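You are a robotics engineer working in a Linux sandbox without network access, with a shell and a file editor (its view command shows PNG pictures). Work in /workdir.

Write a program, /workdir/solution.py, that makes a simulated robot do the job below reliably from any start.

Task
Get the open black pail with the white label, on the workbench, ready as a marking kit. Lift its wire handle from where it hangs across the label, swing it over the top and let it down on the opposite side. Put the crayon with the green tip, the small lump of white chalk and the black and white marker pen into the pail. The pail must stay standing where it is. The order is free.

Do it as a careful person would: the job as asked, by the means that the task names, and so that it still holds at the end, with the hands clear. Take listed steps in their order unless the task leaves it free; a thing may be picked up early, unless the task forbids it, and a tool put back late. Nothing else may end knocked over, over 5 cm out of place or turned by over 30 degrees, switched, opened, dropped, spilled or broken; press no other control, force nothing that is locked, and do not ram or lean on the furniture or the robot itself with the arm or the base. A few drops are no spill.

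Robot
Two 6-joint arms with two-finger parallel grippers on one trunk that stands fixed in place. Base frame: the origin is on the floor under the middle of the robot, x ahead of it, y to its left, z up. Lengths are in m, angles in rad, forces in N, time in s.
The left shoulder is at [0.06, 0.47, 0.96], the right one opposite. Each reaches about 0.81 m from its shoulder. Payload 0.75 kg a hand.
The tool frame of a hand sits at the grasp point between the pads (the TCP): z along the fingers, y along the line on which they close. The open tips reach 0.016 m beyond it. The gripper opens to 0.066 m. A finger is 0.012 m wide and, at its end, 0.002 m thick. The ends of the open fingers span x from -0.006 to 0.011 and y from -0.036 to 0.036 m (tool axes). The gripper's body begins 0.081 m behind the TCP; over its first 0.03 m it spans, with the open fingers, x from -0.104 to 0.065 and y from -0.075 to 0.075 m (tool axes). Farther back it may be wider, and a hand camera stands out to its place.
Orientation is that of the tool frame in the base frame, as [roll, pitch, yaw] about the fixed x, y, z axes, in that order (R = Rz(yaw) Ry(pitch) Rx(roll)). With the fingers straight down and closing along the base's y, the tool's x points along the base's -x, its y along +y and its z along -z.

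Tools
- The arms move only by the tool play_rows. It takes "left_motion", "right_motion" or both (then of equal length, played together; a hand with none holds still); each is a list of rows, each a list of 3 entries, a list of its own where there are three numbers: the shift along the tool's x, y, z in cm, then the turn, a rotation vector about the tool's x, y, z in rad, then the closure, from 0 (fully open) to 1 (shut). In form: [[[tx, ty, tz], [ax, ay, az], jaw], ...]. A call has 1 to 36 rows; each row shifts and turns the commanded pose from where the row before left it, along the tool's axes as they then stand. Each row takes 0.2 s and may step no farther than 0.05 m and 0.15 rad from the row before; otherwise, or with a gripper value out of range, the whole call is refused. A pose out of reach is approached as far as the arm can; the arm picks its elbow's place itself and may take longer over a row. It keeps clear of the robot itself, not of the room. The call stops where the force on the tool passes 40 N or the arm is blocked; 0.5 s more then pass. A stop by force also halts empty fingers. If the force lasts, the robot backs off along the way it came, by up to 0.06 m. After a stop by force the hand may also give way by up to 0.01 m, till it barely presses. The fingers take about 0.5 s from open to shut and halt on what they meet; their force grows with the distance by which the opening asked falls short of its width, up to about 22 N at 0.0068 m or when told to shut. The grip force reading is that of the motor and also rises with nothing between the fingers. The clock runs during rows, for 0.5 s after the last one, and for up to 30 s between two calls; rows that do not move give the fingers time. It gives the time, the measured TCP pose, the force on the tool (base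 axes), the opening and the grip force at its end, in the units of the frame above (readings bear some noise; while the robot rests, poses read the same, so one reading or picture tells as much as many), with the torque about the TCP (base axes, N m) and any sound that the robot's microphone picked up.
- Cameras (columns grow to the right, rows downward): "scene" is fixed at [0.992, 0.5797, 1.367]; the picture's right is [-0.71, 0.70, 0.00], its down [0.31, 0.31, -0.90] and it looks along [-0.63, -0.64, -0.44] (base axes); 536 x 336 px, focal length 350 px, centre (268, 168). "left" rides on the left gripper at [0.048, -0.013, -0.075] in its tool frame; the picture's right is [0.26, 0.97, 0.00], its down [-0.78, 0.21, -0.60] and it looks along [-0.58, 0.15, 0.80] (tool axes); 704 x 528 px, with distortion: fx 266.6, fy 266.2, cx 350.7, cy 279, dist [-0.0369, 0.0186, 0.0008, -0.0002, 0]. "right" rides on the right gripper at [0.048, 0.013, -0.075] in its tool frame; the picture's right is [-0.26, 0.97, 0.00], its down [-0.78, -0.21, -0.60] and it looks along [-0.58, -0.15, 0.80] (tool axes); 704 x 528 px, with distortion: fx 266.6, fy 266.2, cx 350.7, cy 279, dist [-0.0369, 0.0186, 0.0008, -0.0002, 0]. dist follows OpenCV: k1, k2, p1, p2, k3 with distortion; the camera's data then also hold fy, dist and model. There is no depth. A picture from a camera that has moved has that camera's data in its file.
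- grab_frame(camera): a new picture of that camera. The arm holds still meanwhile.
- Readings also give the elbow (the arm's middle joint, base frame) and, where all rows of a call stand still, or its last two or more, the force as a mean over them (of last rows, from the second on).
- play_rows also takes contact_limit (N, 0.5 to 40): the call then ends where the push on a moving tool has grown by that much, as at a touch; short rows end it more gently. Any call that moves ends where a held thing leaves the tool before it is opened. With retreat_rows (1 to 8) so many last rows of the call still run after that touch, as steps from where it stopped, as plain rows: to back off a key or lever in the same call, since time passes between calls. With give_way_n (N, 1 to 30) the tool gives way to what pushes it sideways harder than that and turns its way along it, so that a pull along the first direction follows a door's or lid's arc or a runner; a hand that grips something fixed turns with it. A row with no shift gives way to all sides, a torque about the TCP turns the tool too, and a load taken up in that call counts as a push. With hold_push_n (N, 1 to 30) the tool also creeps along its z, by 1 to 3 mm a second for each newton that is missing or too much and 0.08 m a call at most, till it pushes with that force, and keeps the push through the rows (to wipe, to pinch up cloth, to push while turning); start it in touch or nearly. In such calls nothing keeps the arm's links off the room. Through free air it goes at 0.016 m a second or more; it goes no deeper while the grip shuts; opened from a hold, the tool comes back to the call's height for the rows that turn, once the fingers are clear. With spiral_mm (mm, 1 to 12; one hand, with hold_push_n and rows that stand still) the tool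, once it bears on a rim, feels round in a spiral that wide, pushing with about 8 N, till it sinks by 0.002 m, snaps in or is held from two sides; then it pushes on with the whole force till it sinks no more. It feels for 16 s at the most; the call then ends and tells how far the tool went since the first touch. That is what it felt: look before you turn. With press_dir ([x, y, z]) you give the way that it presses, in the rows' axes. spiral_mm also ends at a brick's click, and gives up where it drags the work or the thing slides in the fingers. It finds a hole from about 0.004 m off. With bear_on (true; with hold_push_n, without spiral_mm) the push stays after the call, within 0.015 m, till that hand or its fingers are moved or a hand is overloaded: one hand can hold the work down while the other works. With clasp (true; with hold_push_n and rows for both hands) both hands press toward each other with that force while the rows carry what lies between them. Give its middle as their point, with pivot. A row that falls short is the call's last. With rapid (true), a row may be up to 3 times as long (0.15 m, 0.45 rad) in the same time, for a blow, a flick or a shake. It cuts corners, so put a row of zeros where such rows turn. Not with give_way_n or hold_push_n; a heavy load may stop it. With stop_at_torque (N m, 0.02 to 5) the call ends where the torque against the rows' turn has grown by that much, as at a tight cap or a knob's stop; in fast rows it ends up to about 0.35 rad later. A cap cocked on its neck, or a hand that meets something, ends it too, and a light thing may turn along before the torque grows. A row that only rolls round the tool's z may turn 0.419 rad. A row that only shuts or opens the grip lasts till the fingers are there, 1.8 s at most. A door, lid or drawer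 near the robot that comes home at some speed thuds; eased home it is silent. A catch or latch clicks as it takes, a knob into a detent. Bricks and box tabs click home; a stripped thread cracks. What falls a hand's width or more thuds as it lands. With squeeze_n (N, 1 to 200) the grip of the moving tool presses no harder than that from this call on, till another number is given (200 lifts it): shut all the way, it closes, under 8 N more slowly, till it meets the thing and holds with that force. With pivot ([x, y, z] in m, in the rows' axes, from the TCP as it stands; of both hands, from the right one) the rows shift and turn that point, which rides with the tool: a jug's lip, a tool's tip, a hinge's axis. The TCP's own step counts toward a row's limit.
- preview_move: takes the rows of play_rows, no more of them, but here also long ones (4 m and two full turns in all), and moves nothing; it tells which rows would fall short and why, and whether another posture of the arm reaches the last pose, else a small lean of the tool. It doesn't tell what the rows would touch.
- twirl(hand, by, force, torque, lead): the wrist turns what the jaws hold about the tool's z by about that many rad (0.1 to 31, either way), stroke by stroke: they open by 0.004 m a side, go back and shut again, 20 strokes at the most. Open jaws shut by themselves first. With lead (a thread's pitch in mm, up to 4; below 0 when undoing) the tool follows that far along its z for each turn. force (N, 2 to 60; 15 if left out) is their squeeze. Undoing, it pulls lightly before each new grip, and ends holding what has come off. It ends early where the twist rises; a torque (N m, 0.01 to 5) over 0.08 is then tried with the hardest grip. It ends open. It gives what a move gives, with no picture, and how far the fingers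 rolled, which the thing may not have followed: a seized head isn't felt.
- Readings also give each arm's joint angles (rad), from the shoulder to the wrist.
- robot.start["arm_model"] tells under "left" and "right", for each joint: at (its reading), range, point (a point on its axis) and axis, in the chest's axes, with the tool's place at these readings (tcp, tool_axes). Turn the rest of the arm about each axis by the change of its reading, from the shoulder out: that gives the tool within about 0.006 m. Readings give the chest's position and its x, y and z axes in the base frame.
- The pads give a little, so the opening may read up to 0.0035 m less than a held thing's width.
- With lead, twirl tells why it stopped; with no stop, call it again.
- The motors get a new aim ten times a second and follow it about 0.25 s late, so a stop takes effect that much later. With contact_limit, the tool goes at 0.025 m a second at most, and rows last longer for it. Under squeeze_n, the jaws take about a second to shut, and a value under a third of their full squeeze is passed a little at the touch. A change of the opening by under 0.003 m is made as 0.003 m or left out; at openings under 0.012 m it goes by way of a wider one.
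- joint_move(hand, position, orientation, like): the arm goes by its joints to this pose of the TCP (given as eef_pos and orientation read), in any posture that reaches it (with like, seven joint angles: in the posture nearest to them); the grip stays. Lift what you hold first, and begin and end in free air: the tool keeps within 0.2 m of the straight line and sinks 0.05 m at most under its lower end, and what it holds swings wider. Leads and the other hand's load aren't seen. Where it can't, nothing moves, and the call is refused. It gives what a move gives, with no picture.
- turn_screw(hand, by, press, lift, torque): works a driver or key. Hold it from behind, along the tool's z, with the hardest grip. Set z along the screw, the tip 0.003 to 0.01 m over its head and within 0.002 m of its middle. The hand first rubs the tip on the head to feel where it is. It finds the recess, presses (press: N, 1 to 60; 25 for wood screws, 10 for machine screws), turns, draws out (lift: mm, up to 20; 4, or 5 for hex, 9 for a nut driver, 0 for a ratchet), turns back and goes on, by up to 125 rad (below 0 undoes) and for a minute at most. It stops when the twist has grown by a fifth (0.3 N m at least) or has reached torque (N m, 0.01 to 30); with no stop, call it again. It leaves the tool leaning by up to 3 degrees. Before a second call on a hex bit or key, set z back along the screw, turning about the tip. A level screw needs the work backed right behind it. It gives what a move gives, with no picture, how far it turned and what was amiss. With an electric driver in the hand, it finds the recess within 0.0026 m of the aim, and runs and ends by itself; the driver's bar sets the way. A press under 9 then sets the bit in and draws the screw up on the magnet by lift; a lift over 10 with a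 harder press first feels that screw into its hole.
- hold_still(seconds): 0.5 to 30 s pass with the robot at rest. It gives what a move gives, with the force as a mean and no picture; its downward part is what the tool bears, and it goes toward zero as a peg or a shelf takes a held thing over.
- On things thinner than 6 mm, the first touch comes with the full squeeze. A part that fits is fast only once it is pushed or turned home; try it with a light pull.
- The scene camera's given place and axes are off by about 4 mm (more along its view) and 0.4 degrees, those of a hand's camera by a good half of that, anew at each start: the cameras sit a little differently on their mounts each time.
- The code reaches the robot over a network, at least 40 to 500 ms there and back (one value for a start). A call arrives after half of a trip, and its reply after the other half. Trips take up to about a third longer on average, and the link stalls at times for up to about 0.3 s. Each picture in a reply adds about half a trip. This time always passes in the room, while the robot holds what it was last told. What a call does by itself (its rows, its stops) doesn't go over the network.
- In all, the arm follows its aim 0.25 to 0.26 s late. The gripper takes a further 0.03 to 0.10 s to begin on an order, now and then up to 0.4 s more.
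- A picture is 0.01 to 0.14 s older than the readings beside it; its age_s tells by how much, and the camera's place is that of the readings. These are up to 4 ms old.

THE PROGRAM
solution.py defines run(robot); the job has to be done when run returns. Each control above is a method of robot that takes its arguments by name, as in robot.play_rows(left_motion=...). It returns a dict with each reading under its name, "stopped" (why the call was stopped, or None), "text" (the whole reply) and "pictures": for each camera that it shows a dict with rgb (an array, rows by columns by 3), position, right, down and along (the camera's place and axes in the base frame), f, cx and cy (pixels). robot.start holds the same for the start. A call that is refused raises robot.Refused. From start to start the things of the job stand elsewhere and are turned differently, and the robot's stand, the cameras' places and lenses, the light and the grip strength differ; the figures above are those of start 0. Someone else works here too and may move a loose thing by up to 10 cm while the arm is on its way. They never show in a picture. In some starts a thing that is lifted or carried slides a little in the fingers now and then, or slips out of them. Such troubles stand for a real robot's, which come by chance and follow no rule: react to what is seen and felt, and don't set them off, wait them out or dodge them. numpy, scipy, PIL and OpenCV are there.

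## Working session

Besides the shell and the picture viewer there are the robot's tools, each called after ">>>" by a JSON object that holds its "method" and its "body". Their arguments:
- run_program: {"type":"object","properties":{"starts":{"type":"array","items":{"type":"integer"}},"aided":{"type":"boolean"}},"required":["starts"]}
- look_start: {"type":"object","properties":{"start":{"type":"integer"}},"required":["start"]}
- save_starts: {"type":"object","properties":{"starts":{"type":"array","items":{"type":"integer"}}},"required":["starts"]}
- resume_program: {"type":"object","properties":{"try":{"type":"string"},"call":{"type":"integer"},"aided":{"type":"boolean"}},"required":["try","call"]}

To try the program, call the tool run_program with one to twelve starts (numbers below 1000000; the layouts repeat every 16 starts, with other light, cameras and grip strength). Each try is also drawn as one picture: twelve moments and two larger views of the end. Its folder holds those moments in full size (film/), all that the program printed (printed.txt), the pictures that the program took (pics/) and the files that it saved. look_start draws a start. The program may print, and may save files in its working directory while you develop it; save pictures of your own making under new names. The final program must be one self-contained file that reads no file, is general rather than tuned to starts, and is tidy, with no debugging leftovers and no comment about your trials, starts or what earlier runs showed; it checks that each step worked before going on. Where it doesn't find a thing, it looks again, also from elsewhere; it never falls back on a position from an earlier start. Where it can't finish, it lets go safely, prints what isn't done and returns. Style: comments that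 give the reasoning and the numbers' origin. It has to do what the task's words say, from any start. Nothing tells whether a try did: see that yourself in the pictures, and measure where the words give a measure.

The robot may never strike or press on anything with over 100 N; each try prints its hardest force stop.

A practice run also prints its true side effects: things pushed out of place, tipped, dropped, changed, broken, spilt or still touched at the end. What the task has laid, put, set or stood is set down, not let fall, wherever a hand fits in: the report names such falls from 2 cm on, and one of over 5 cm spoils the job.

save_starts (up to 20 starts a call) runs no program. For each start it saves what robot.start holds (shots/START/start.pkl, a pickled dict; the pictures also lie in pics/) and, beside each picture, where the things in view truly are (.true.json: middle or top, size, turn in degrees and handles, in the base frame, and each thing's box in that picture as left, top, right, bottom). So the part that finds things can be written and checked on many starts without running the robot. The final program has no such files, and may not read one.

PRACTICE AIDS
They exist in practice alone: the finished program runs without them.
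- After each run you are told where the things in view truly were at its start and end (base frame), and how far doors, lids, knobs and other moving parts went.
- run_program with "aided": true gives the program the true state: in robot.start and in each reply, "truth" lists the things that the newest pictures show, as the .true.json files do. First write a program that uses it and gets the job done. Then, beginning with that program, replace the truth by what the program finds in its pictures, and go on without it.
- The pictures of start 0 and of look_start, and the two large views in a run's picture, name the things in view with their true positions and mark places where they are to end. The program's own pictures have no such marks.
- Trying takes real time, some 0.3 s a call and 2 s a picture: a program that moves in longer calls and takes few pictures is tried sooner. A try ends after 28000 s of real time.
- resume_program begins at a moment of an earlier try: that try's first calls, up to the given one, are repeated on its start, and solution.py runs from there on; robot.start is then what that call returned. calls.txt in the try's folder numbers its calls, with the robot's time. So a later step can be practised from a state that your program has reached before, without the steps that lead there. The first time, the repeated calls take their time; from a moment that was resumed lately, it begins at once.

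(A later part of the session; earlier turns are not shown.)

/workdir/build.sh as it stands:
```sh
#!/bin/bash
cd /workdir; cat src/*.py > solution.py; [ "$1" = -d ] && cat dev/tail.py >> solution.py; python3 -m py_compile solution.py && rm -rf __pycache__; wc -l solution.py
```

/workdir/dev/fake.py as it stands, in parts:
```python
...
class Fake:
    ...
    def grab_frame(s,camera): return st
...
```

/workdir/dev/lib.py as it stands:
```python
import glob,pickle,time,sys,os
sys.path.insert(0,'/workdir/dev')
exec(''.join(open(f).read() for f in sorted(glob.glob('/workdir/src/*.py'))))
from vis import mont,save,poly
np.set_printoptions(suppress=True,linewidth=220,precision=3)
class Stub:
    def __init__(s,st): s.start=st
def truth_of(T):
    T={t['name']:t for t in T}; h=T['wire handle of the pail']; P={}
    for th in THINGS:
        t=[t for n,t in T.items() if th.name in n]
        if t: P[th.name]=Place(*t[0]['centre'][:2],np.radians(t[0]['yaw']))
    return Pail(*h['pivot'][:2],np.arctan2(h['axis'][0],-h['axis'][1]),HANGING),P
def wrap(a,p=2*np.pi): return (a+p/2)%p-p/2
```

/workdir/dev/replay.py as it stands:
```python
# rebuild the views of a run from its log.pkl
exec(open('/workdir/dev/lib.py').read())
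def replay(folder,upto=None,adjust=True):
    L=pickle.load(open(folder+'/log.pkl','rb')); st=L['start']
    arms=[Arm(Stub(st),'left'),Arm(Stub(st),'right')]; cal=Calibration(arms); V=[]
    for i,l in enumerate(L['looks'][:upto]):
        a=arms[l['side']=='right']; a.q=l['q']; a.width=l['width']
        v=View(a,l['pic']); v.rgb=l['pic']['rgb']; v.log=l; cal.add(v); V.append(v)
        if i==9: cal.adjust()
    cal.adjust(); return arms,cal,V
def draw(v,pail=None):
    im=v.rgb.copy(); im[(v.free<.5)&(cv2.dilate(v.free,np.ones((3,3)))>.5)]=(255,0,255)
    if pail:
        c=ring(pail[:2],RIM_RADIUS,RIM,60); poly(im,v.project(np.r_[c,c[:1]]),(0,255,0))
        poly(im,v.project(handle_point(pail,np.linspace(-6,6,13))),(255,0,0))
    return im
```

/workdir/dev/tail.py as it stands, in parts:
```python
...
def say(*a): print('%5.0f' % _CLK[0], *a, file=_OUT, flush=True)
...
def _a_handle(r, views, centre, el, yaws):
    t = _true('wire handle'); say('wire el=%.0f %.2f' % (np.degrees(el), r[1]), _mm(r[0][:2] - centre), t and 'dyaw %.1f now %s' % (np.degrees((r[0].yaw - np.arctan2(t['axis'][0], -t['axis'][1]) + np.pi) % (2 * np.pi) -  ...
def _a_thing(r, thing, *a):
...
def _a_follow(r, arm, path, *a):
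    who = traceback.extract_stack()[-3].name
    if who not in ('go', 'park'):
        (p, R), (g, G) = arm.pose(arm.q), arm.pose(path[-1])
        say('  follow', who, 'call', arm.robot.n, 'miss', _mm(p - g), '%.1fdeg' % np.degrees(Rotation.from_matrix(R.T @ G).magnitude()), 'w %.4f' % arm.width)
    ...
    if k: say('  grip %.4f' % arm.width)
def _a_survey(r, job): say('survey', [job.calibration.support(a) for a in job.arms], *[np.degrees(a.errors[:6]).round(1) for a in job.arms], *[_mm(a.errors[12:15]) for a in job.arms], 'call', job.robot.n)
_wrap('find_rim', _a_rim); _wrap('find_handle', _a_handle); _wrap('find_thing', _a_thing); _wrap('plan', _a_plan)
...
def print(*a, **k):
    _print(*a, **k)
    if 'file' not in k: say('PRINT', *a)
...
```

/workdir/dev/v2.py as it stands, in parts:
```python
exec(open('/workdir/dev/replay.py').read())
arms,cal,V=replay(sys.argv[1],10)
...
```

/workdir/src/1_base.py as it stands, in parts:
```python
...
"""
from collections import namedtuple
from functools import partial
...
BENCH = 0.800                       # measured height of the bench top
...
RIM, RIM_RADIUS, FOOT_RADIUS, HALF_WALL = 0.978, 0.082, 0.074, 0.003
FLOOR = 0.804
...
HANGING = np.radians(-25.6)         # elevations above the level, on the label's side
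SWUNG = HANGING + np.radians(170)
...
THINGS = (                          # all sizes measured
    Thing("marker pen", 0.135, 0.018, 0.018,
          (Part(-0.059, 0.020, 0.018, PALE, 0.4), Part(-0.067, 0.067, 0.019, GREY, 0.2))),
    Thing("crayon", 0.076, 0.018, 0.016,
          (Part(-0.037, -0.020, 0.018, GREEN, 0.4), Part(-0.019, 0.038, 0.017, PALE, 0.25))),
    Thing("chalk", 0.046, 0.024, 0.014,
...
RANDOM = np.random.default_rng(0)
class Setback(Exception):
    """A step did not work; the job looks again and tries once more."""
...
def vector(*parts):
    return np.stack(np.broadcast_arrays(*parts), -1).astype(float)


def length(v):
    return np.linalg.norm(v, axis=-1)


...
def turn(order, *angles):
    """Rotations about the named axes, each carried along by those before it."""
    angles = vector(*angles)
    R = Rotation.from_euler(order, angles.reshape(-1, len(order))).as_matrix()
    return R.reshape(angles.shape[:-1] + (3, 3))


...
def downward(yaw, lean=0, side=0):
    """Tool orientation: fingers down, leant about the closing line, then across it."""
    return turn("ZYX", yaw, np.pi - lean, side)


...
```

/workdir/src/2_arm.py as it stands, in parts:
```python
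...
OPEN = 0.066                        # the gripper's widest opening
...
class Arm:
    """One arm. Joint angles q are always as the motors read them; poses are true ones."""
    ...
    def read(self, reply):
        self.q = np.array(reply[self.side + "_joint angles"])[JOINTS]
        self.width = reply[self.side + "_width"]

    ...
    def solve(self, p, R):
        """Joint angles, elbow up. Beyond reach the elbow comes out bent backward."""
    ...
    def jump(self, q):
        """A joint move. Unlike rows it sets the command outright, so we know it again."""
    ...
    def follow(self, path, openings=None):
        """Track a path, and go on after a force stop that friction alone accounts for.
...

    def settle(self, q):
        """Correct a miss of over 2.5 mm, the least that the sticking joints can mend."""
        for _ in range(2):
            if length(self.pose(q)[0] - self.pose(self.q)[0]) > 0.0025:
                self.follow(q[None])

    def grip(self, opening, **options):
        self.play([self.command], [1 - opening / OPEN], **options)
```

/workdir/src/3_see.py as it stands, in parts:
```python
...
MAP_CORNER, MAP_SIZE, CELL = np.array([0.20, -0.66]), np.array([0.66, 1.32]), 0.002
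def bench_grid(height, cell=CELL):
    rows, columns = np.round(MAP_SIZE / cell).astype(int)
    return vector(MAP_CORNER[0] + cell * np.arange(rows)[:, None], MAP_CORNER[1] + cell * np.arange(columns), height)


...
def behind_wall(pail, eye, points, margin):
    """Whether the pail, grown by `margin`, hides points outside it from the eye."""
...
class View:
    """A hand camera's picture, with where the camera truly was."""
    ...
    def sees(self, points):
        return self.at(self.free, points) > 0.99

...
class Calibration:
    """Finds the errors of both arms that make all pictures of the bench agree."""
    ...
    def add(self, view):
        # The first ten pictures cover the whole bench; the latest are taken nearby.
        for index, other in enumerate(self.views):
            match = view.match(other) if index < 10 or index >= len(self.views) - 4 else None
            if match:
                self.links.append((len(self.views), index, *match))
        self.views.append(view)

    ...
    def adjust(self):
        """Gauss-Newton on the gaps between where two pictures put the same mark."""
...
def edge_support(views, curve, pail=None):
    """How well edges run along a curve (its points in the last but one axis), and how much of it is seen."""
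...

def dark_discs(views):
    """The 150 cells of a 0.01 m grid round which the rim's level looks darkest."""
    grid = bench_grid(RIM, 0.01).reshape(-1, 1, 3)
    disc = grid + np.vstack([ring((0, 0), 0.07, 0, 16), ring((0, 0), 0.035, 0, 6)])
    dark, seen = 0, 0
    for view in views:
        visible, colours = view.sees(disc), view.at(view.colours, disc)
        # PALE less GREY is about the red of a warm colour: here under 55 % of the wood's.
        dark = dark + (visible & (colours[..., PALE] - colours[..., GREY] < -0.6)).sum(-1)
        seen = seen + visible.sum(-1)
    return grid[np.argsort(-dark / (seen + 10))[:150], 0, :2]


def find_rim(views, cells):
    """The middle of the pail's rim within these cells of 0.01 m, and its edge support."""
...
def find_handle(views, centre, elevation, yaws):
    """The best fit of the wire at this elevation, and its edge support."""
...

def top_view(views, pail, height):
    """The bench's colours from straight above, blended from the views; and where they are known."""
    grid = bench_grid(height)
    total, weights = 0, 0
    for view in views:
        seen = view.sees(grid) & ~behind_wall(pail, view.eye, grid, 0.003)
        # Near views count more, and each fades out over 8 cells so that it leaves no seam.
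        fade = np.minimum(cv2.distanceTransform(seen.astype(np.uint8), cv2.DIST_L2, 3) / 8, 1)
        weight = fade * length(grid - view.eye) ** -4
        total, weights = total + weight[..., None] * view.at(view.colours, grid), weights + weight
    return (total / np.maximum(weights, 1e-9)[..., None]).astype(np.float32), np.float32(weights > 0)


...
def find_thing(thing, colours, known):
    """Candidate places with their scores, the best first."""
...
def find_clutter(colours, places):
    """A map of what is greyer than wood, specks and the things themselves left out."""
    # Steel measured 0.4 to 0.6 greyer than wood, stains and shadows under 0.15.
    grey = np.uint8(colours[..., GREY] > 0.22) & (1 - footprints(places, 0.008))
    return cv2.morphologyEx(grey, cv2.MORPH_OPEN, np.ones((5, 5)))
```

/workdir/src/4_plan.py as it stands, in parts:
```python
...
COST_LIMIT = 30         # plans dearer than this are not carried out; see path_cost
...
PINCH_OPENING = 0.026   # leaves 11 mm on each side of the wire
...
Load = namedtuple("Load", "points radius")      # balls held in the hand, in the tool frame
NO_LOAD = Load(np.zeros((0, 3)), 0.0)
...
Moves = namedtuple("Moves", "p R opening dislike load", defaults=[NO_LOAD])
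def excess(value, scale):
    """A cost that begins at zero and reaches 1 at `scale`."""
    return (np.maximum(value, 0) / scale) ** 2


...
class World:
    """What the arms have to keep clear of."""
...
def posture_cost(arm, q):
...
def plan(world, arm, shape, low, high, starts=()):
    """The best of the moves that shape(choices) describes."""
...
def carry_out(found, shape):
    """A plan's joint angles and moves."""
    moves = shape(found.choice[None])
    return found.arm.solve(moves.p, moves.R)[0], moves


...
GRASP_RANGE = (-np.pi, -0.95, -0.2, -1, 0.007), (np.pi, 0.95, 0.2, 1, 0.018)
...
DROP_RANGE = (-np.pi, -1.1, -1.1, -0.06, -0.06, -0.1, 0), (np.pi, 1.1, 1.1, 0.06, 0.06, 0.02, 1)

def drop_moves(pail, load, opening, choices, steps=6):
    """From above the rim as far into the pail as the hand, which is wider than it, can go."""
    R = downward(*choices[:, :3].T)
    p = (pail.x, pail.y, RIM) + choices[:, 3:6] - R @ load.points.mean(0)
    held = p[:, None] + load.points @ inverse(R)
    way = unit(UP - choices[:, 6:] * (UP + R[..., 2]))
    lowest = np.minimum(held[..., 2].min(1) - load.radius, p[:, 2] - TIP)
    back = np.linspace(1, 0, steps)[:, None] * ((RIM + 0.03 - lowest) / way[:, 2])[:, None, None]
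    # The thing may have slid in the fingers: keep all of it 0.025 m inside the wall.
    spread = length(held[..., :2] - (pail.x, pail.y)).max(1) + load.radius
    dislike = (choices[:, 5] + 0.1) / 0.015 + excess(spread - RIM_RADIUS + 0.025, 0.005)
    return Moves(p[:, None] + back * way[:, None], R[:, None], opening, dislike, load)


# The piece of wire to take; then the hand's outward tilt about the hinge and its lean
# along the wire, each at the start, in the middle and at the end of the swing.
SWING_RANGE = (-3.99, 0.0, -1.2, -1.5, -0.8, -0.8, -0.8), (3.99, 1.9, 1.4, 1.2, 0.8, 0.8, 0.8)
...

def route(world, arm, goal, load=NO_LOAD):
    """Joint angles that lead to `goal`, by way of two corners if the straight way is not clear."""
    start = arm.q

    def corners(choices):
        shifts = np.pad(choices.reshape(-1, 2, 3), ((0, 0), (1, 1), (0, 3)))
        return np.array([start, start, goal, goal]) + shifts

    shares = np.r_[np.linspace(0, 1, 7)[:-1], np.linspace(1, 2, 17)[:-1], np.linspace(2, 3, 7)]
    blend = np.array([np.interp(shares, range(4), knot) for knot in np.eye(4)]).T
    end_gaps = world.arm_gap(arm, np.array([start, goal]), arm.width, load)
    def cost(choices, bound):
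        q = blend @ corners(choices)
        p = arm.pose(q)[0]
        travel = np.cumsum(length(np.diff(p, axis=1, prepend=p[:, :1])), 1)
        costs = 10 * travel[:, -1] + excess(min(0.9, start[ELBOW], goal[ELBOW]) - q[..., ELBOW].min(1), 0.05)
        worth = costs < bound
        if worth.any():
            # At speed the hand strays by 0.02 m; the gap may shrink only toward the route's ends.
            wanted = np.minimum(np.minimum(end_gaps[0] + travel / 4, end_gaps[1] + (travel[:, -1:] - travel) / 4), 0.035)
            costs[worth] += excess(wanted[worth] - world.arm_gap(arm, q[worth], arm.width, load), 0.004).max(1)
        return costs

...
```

```bash
cd /workdir && cat dev/t2.py && cat > dev/v3.py <<'E'
exec(open('/workdir/dev/replay.py').read())
arms,cal,V=replay(sys.argv[1],27)
x=np.arange(.2,.45,.002); s=edge_support(V[:10],vector(x[:,None],np.linspace(-.5,.5,50),BENCH)); o=np.argsort(-s)[:8]; print(x[o],s[o])
S=V[:10]; c,s=find_rim(S,dark_discs(S))
for v in V:
    if v.log['caller'][-2]=='deliver':
        cells=c+np.mgrid[-11:12,-11:12].reshape(2,-1).T*.01
        print(find_rim([v],cells)[1], find_rim([v],cells[length(cells-c)>.02])[1])
E
python3 dev/v3.py runs/016_start2
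```

```text
from lib import *
ims=[]
for d in sys.argv[1:]:
    L=pickle.load(open(d+'/log.pkl','rb')); st=L[0]['start']; arms=[Arm(Stub(st),h) for h in('left','right')]; C=Calibration(arms); t0=time.time()
    for e in L[1:]:
        if e['tag']!='survey': continue
        a=arms[e['cam']=='right']; a.read(e['r']); C.add(View(a,e['pic']))
    t1=time.time(); C.adjust(); t2=time.time(); tp,TP=truth_of(st['truth'])
    print(d,'links',len(C.links),[C.support(a) for a in arms],*[np.degrees(a.errors[:6]).round(1) for a in arms],*[(a.errors[12:15]*1e3).round(1) for a in arms])
    c,s=find_rim(C.views); t3=time.time(); p,s2=find_handle(C.views,c,HANGING,np.radians(np.arange(0,360,2))); t4=time.time()
    _,s3=find_handle(C.views,c,SWUNG,p.yaw+np.radians(np.arange(-20,21,2)))
    print('  rim',((c-tp[:2])*1e3).round(1),'%.2f'%s,'wire',((np.array(p[:2])-tp[:2])*1e3).round(1),'%.1f'%np.degrees(wrap(p.yaw-tp.yaw)),'%.2f swung %.2f'%(s2,s3))
    col,kn=top_view(C.views,p,.812); t5=time.time()
    for th in THINGS:
        F=find_thing(th,col,kn); pl=F[0][1]; t=TP[th.name]
        print('  ',th.name,((np.array(pl[:2])-t[:2])*1e3).round(1),'%.0f'%np.degrees(wrap(pl.yaw-t.yaw,np.pi)),[(round(float(f[0]),2),int(1e3*np.hypot(f[1].x-t.x,f[1].y-t.y))) for f in F])
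    print('  times',np.diff([t0,t1,t2,t3,t4,t5,time.time()]).round(1))
    ims.append(np.hstack([np.clip(128+150*col[...,k],0,255).astype(np.uint8)*(kn>0) for k in range(3)]))
save('m.png',np.vstack(ims))
[0.376 0.378 0.374 0.362 0.364 0.38  0.36  0.372] [0.505 0.449 0.359 0.262 0.242 0.239 0.197 0.185]
0.27709449606807623 0.11382888322770471
0.2259459636599786 0.10637133262079539
0.27910627138629784 0.07540645945543757
```

```bash
cd /workdir && python3 - <<'E'
def sub(f,a,b,n=1):
    s=open(f).read(); assert s.count(a)>=1,(f,a); open(f,'w').write(s.replace(a,b) if n==0 else s.replace(a,b,n))
sub('src/2_arm.py','''    def settle(self, q):''','''    def retrace(self, path):
        """Back to the beginning of a path from wherever on it the arm has got to."""
        self.follow(path[np.argmin(length(path - self.q))::-1])

    def settle(self, q):''')
sub('src/3_see.py','''def dark_discs(views):''','''def find_front_edge(views):
    """The x of the bench's front edge, which runs across in front of the robot."""
    x = MAP_CORNER[0] + np.arange(0, 0.25, CELL)
    return x[np.argmax(edge_support(views, vector(x[:, None], np.linspace(-0.5, 0.5, 50), BENCH)))]


def dark_discs(views):''')
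sub('src/3_see.py','''def top_view(views, pail, height):
    """The bench's colours from straight above, blended from the views; and where they are known."""
    grid = bench_grid(height)
''','''def top_view(views, pail, front_edge):
    """The bench's colours from straight above, blended from the views; and where they are known."""
    grid = bench_grid(BENCH + 0.012)        # about the level of the things' outlines
''')
sub('src/3_see.py','''        seen = view.sees(grid) & ~behind_wall(pail, view.eye, grid, 0.003)
''','''        seen = view.sees(grid) & ~behind_wall(pail, view.eye, grid, 0.003) & (grid[..., 0] > front_edge)
''')
sub('src/4_plan.py','''def drop_moves(pail, load, opening, choices, steps=6):''','''def drop_moves(pail, load, opening, taken, choices, steps=6):''')
sub('src/4_plan.py','''    dislike = (choices[:, 5] + 0.1) / 0.015 + excess(spread - RIM_RADIUS + 0.025, 0.005)
''','''    turning = Rotation.from_matrix(R @ taken.T).magnitude()      # from the orientation it was taken in
    dislike = (choices[:, 5] + 0.1) / 0.015 + excess(spread - RIM_RADIUS + 0.025, 0.005) + turning / 3
''')
sub('src/4_plan.py','''# The piece of wire to take;''','''# Two slants of the line of sight, within the wall's; the picture's turn about that line;
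# how far from the picture's middle the floor shows; and the camera's distance.
PEEK_RANGE = (-0.15, -0.15, -np.pi, -0.55, 0.29), (0.15, 0.15, np.pi, 0.05, 0.36)


def peek_moves(pail, mount, choices):
    """A pose from which the camera sees the pail's whole floor between the open fingers."""
    sight = turn("XY", choices[:, 0], choices[:, 1])
    R = sight @ turn("ZX", choices[:, 2], np.pi + choices[:, 3]) @ mount[1].T
    p = (pail.x, pail.y, FLOOR) + choices[:, 4:] * sight[..., 2] - R @ mount[0]
    dislike = (choices[:, :2] ** 2).sum(1) / 0.2 ** 2 + excess(0.04 + RIM - p[:, 2], 0.01)
    return Moves(p[:, None].repeat(2, 1), R[:, None], OPEN, dislike)


# The piece of wire to take;''')
sub('src/4_plan.py','''def route(world, arm, goal, load=NO_LOAD):
    """Joint angles that lead to `goal`, by way of two corners if the straight way is not clear."""
''','''def route(world, arm, goal, load=NO_LOAD, front_edge=-np.inf):
    """Joint angles that lead to `goal`, by way of two corners if the straight way is not clear.

    With `front_edge` the hand stays over the bench, well behind that edge.
    """
''')
sub('src/4_plan.py','''        worth = costs < bound
        if worth.any():
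            # At speed''','''        worth = costs < bound
        if worth.any():
            costs += excess(np.minimum(p[:, [0, -1], 0].min(1), front_edge + 0.1) - p[..., 0].min(1), 0.02)
            # At speed''')
E
cat > src/5_job.py <<'E'
# ---------------------------------------------------------------- the job

PARKED = np.array([0, -0.3, 1.6, 0, 1.6, 0])    # high above the arm's own side, out of the other's way

# TCP place and downward() angles in degrees for the left hand; the right mirrors them.
# Together they show all of the bench within reach past a pail anywhere in its middle, and
# their wrists differ enough to tell the joints' errors apart.
SURVEY = ((0.32, 0.33, 1.09, -105, -15, 5), (0.27, 0.05, 1.13, -20, 15, 0), (0.46, 0.34, 1.09, 5, 30, 20),
          (0.44, 0.31, 1.20, 95, -45, -10), (0.38, 0.35, 1.17, 15, 5, 30))
# Each later survey looks from elsewhere, with the joints this far off. It only ever lifts the hand.
ELSEWHERE = (-0.1, -0.1, 0, 0, -0.1, -0.3), (0.1, 0, 0, 0, 0.1, 0.3)

# Least scores, each midway between what the real thing and anything else measured.
RIM_SEEN, WIRE_SEEN, THING_SEEN = 0.3, 0.25, 0.68

THING_SQUEEZE = 12      # N; ample for things of some 20 g, and far from crushing chalk
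WIRE_SQUEEZE = 4        # N; lifts the handle, yet lets the wire turn between the pads
TRIES = 5               # for each thing, for the handle, and for finding what is missing


class Job:
    def __init__(self, robot):
        self.robot = robot
        self.arms = [Arm(robot, "left"), Arm(robot, "right")]
        self.calibration = Calibration(self.arms)
        self.pail, self.front_edge, self.clutter, self.places = None, None, None, {}
        self.views = []             # those of the latest survey
        self.stowed = set()
        self.tries = Counter()

    def world(self, without=None, **options):
        places = {thing: place for thing, place in self.places.items() if thing is not without}
        return World(self.pail, self.clutter, places, **options)

    # ---- moving and looking

    def park(self, arm):
        if np.abs(arm.q - PARKED).max() > 0.1:
            arm.follow(route(self.world(), arm, PARKED))

    def go(self, arm, q):
        for other in self.arms:
            if other is not arm:
                self.park(other)
        arm.follow(route(self.world(), arm, q))

    def carry(self, arm, q, load):
        arm.follow(route(self.world(), arm, q, load, self.front_edge))

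    def look(self, arm):
        view = View(arm, self.robot.grab_frame(camera=arm.side)["pictures"][arm.side])
        self.calibration.add(view)
        return view

    def survey(self):
        """Photograph the bench, and find the pail, its handle, the things and the clutter."""
        views = []
        for arm, left in zip(self.arms, (1, -1)):
            arm.grip(0)             # shut fingers hide the least
            for x, y, z, *angles in SURVEY:
                q = arm.solve(np.array([x, left * y, z]), downward(*np.radians(angles) * (left, 1, left)))
                self.go(arm, q + RANDOM.uniform(*ELSEWHERE) if self.views else q)
                views.append(self.look(arm))
        self.views = views
        self.calibration.adjust()
        if min(self.calibration.support(arm) for arm in self.arms) < 3:
            raise Setback("too few pictures match to calibrate the arms")
        pail, self.front_edge = self.find_pail(views), find_front_edge(views)
        colours, known = top_view(views, pail, self.front_edge)
        found = {thing: find_thing(thing, colours, known) for thing in THINGS}
        self.places = {thing: best[0][1] for thing, best in found.items() if best and best[0][0] > THING_SEEN}
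        self.pail, self.clutter = pail, find_clutter(colours, self.places)
        self.stowed -= set(self.places)

    def find_pail(self, views):
        centre, support = find_rim(views, dark_discs(views))
        if support < RIM_SEEN:
            raise Setback("the pail is not to be seen")
        # The handle falls by its weight, so it lies at one of its two stops.
        if self.pail is None:
            fits = [find_handle(views, centre, HANGING, np.radians(np.arange(0, 360, 2)))]
        else:
            yaws = self.pail.yaw + np.radians(np.arange(-30, 31, 2))
            fits = [find_handle(views, centre, elevation, yaws) for elevation in (HANGING, SWUNG)]
        pail, support = max(fits, key=lambda fit: fit[1])
        if support < WIRE_SEEN:
            raise Setback("the handle is not to be seen")
        return pail

    def peek(self, arm):
        """Look into the pail."""
        shape = partial(peek_moves, self.pail, next(view.mount for view in self.views if view.arm is arm))
        pose = plan(self.world(), arm, shape, *PEEK_RANGE)
        if pose.cost < COST_LIMIT:
            self.go(arm, carry_out(pose, shape)[0][0])
            arm.grip(OPEN)
            self.look(arm)

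    # ---- the things

    def approach(self, thing):
        """Hover over a thing and see that it still lies there. Returns the plan for taking it."""
        for _ in range(3):
            place, world = self.places[thing], self.world(without=thing)
            shape = partial(grasp_moves, thing, place)
            grasp = min((plan(world, arm, shape, *GRASP_RANGE) for arm in self.arms), key=lambda found: found.cost)
            if grasp.cost > COST_LIMIT:
                raise Setback(f"no hand can get at the {thing.name}")
            grasp.arm.grip(OPEN)
            self.go(grasp.arm, carry_out(grasp, shape)[0][0])
            view = self.look(grasp.arm)
            self.calibration.adjust()
            found = find_thing(thing, *top_view([view], self.pail, self.front_edge))
            # Where the thing is expected, less of it in view will do.
            found = [seen for score, seen in found
                     if score > THING_SEEN - 0.2 * (length(np.subtract(seen, place)[:2]) < 0.015)]
            if not found:
                raise Setback(f"the {thing.name} is no longer where it was")
            swivel = (found[0].yaw - place.yaw + np.pi / 2) % np.pi - np.pi / 2
            self.places[thing] = found[0]._replace(yaw=place.yaw + swivel)
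            if length(np.subtract(found[0], place)[:2]) < 0.015 and abs(swivel) < 0.25:
                # Close enough to go on from here, with the same grasp touched up.
                low, high = np.array(GRASP_RANGE)
                slack = np.array([0.1, 0.1, 0.1, 0.3, 0.004])
                low[0], high[0] = -np.inf, np.inf
                grasp = plan(world, grasp.arm, partial(grasp_moves, thing, self.places[thing]),
                             np.maximum(grasp.choice - slack, low), np.minimum(grasp.choice + slack, high))
                if grasp.cost < COST_LIMIT:
                    return grasp
        raise Setback(f"the {thing.name} does not stay where it is seen")

    def stow(self, thing):
        grasp = self.approach(thing)
        arm = grasp.arm
        way_down, moves = carry_out(grasp, partial(grasp_moves, thing, self.places[thing], steps=8))
        opening, load = moves.opening.item(), Load(moves.load.points[0, 0], thing.width / 2)
        # Nothing is taken up that cannot be delivered.
        shape = partial(drop_moves, self.pail, load, opening, moves.R[0, 0])
        drop = plan(self.world(hollow=True), arm, shape, *DROP_RANGE)
        if drop.cost > COST_LIMIT:
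            raise Setback(f"the {arm.side} hand cannot get over the pail")
        way_in, _ = carry_out(drop, partial(shape, steps=8))

        arm.grip(opening)
        arm.follow(way_down)
        if length(arm.pose(arm.q)[0] - moves.p[0, -1]) > 0.010:
            raise Setback(f"the fingers met something over the {thing.name}")
        arm.settle(way_down[-1])
        arm.grip(0, squeeze_n=THING_SQUEEZE)
        self.check_held(arm, thing)
        del self.places[thing]
        try:
            arm.retrace(way_down)
            self.check_held(arm, thing)
            self.carry(arm, way_in[0], load)
            self.check_held(arm, thing)
            self.check_rim(arm)
            self.release(arm, thing, way_in, opening)
        except Setback:
            if self.holds(arm, thing):      # lay it back rather than let it fall
                self.carry(arm, way_down[0], load)
                arm.follow(way_down)
            raise
        self.peek(arm)

    def holds(self, arm, thing):
        return arm.jaw == 1 and 0.6 * thing.height < arm.width < min(thing.length + 0.005, OPEN - 0.005)

    def check_held(self, arm, thing):
        if not self.holds(arm, thing):
            raise Setback(f"the {thing.name} is not between the fingers")

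    def check_rim(self, arm):
        view = self.look(arm)
        self.calibration.adjust()
        centre, support = find_rim([view], self.pail[:2] + np.mgrid[-11:12, -11:12].reshape(2, -1).T * 0.01)

    def release(self, arm, thing, way_in, opening):
        try:
            arm.follow(way_in)
            arm.grip(opening)
            self.stowed.add(thing)
        finally:
            arm.retrace(way_in)

    # ---- the handle

    def swing(self):
        world = self.world(handle=False)
        swing, flip = min(((plan(world, arm, partial(swing_moves, self.pail, flip), *SWING_RANGE), flip)
                           for arm in self.arms for flip in (0, 1)), key=lambda option: option[0].cost)
        if swing.cost > COST_LIMIT:
            raise Setback("no hand can swing the handle")
        arm = swing.arm
        arm.grip(PINCH_OPENING)
        self.go(arm, carry_out(swing, partial(swing_moves, self.pail, flip))[0][0])
        view = self.look(arm)
        self.calibration.adjust()
        self.pail = self.find_pail(self.views + [view])
        find_handle([view], self.pail[:2], HANGING, self.pail.yaw + np.radians(np.arange(-6, 7, 2)))

        # 5 degrees, 0.01 m, a row.
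        path, _ = carry_out(swing, partial(swing_moves, self.pail, flip, steps=(6, 35, 4)))
        way_in, arc, way_out = path[:7], path[7:41], path[41:]
        arm.follow(way_in)
        # Rising a step first makes the lower finger meet the wire first, which is free to go up.
        arm.follow(arc[:1])
        arm.grip(0, squeeze_n=WIRE_SQUEEZE)
        if not 0.0012 < arm.width < 0.008:
            raise Setback("the wire is not between the fingers")
        arm.follow(arc[1:-2])
        # The fingers part over the last steps, so that the handle sinks onto its stop unforced.
        arm.follow(arc[-2:], np.array([0.016, PINCH_OPENING]))
        arm.follow(way_out)

    # ---- all together

    def let_go(self, arm):
        """Open the fingers where they are, draw them back the way they point, and park."""
        if np.abs(arm.q - PARKED).max() > 0.1:
            arm.grip(min(arm.width + 0.02, OPEN))
            p, R = arm.pose(arm.q)
            way_out = arm.solve(p - np.linspace(0.01, 0.06, 6)[:, None] * R[:, 2], R)
            if posture_cost(arm, way_out) < COST_LIMIT:
                arm.follow(way_out)
            self.park(arm)
        arm.jump(PARKED)

    def attempt(self, step, *arguments):
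        """Run a step; after a setback bring the hands clear. Tells whether it worked."""
        try:
            step(*arguments)
            return True
        except (Setback, self.robot.Refused) as setback:
            print(f"Setback: {setback}.")
        for arm in self.arms * 2:       # a second go, in case the first is stopped as well
            with suppress(Setback, self.robot.Refused):
                self.let_go(arm)
        return False

    def may_try(self, what):
        self.tries[what] += 1
        return self.tries[what] <= TRIES

    def work(self):
        """Do what the latest survey calls for. Tells whether there was anything to do."""
        waiting = sorted((thing for thing in self.places if self.tries[thing] < TRIES), key=self.tries.__getitem__)
        for thing in waiting:
            if self.may_try(thing) and not self.attempt(self.stow, thing):
                break                   # the bench may have changed
        if waiting:
            return True
        if set(THINGS) - self.stowed - set(self.places) and self.may_try("searching"):
            return True
        if self.pail.handle != SWUNG and self.may_try("handle"):
            self.attempt(self.swing)
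            return True
        return False

    def run(self):
        for arm in self.arms:
            self.attempt(arm.jump, PARKED)
        # Every round begins by looking, so the last one only confirms that all is done.
        while self.work() if self.attempt(self.survey) else self.may_try("survey"):
            pass
        for arm in self.arms:
            self.attempt(self.park, arm)
        for thing in THINGS:
            if thing not in self.stowed:
                print(f"Not done: the {thing.name} is not seen to be in the pail.")
        if self.pail is None or self.pail.handle != SWUNG:
            print("Not done: the handle is not seen to be on the far side.")


def run(robot):
    Job(robot).run()
E
sed -i 's/^from collections import namedtuple/from collections import Counter, namedtuple\nfrom contextlib import suppress/' src/1_base.py
python3 - <<'E'
s=open('/workdir/dev/tail.py').read()
s=s.replace("if who not in ('go', 'park'):","if who not in ('go', 'park', 'carry'):")
s=s.replace("say('survey', ","say('survey edge %.3f' % job.front_edge, ")
s=s.replace("say('wire el=%.0f %.2f' % (np.degrees(el), r[1])","say('wire n=%d el=%.0f %.2f' % (len(views), np.degrees(el), r[1])")
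open('/workdir/dev/tail.py','w').write(s)
E
./build.sh -d; cat dev/t4.py; cat dev/fake.py
```

```text
1279 solution.py
from lib import *
from functools import partial
import json
def layout(i):
    st=pickle.load(open(f'shots/{i}/start.pkl','rb')); T=json.load(open(f'shots/{i}/pics/000_scene.true.json'))['things']; pail,P=truth_of(T)
    return st,pail,{th:P[th.name] for th in THINGS}
if __name__=='__main__':
  for i in map(int,sys.argv[1:]):
    st,pail,P=layout(i); arms=[Arm(Stub(st),h) for h in('left','right')]; cl=np.zeros(bench_grid(0).shape[:2],np.uint8); t0=time.time(); out=[]
    for th,pl in P.items():
        W=World(pail,cl,{k:v for k,v in P.items() if k is not th}); sh=partial(grasp_moves,th,pl)
        g=min((plan(W,a,sh,*GRASP_RANGE) for a in arms),key=lambda p:p.cost); q,m=carry_out(g,sh)
        load=Load(m.load.points[0,0],th.width/2); W=World(pail,cl,{},hollow=True); sh=partial(drop_moves,pail,load,th.width+.016)
        d=plan(W,g.arm,sh,*DROP_RANGE); q2,m2=carry_out(d,sh)
        print(i,'%-6s'%th.name[:6],g.arm.side[0],'%5.1f'%g.cost,np.degrees(g.choice[:3]).round().astype(int),g.choice[3:].round(3),'q2 %.2f'%q[:,2].min(),'| drop %.1f'%d.cost,'tilt %.0f'%np.degrees(np.arccos(-m2.R[0,0,2,2])),(d.choice[3:6]*1e3).round(),'q2 %.2f'%q2[:,2].min())
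    t1=time.time(); W=World(pail,cl,{},handle=False); res=[]
    for a in arms:
        for flip in(0,1):
            sh=partial(swing_moves,pail,flip); res.append((plan(W,a,sh,*SWING_RANGE),sh))
    s,sh=min(res,key=lambda r:r[0].cost); q,m=carry_out(s,sh)
    print(i,'swing yaw %.0f'%np.degrees(pail.yaw),[round(float(r[0].cost),1) for r in res],np.floor(s.choice[0])+.5,np.degrees(s.choice[1:]).round().astype(int),'q2 %.2f gap %.3f'%(q[:,2].min(),W.arm_gap(s.arm,q,m.opening).min()),'t %.1f %.1f'%(t1-t0,time.time()-t1))
# dry run: perfect kinematic robot, no pictures; only checks the first survey's motion code
from lib import *
st=pickle.load(open('shots/2/start.pkl','rb'))
class Fake:
    start=st; Refused=ZeroDivisionError
    def joint_move(s,hand,position,orientation,like): s.q=np.array(like); return s.rep(hand)
    def play_rows(s,**k):
        h=[x for x in k if 'motion' in x][0][:-7]; a=J.arms[h=='right']; s.q=np.insert(a.command,2,0); print(h,len(k[h+'_motion']),a.pose(a.command)[0]); return s.rep(h)
    def rep(s,h): return {'stopped':None,h+'_joint angles':s.q,h+'_width':0.}
    def grab_frame(s,camera): return st
J=Job(Fake())
for a in J.arms: a.jump(PARKED)
try: J.survey()
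except Setback as e: print(e)
```

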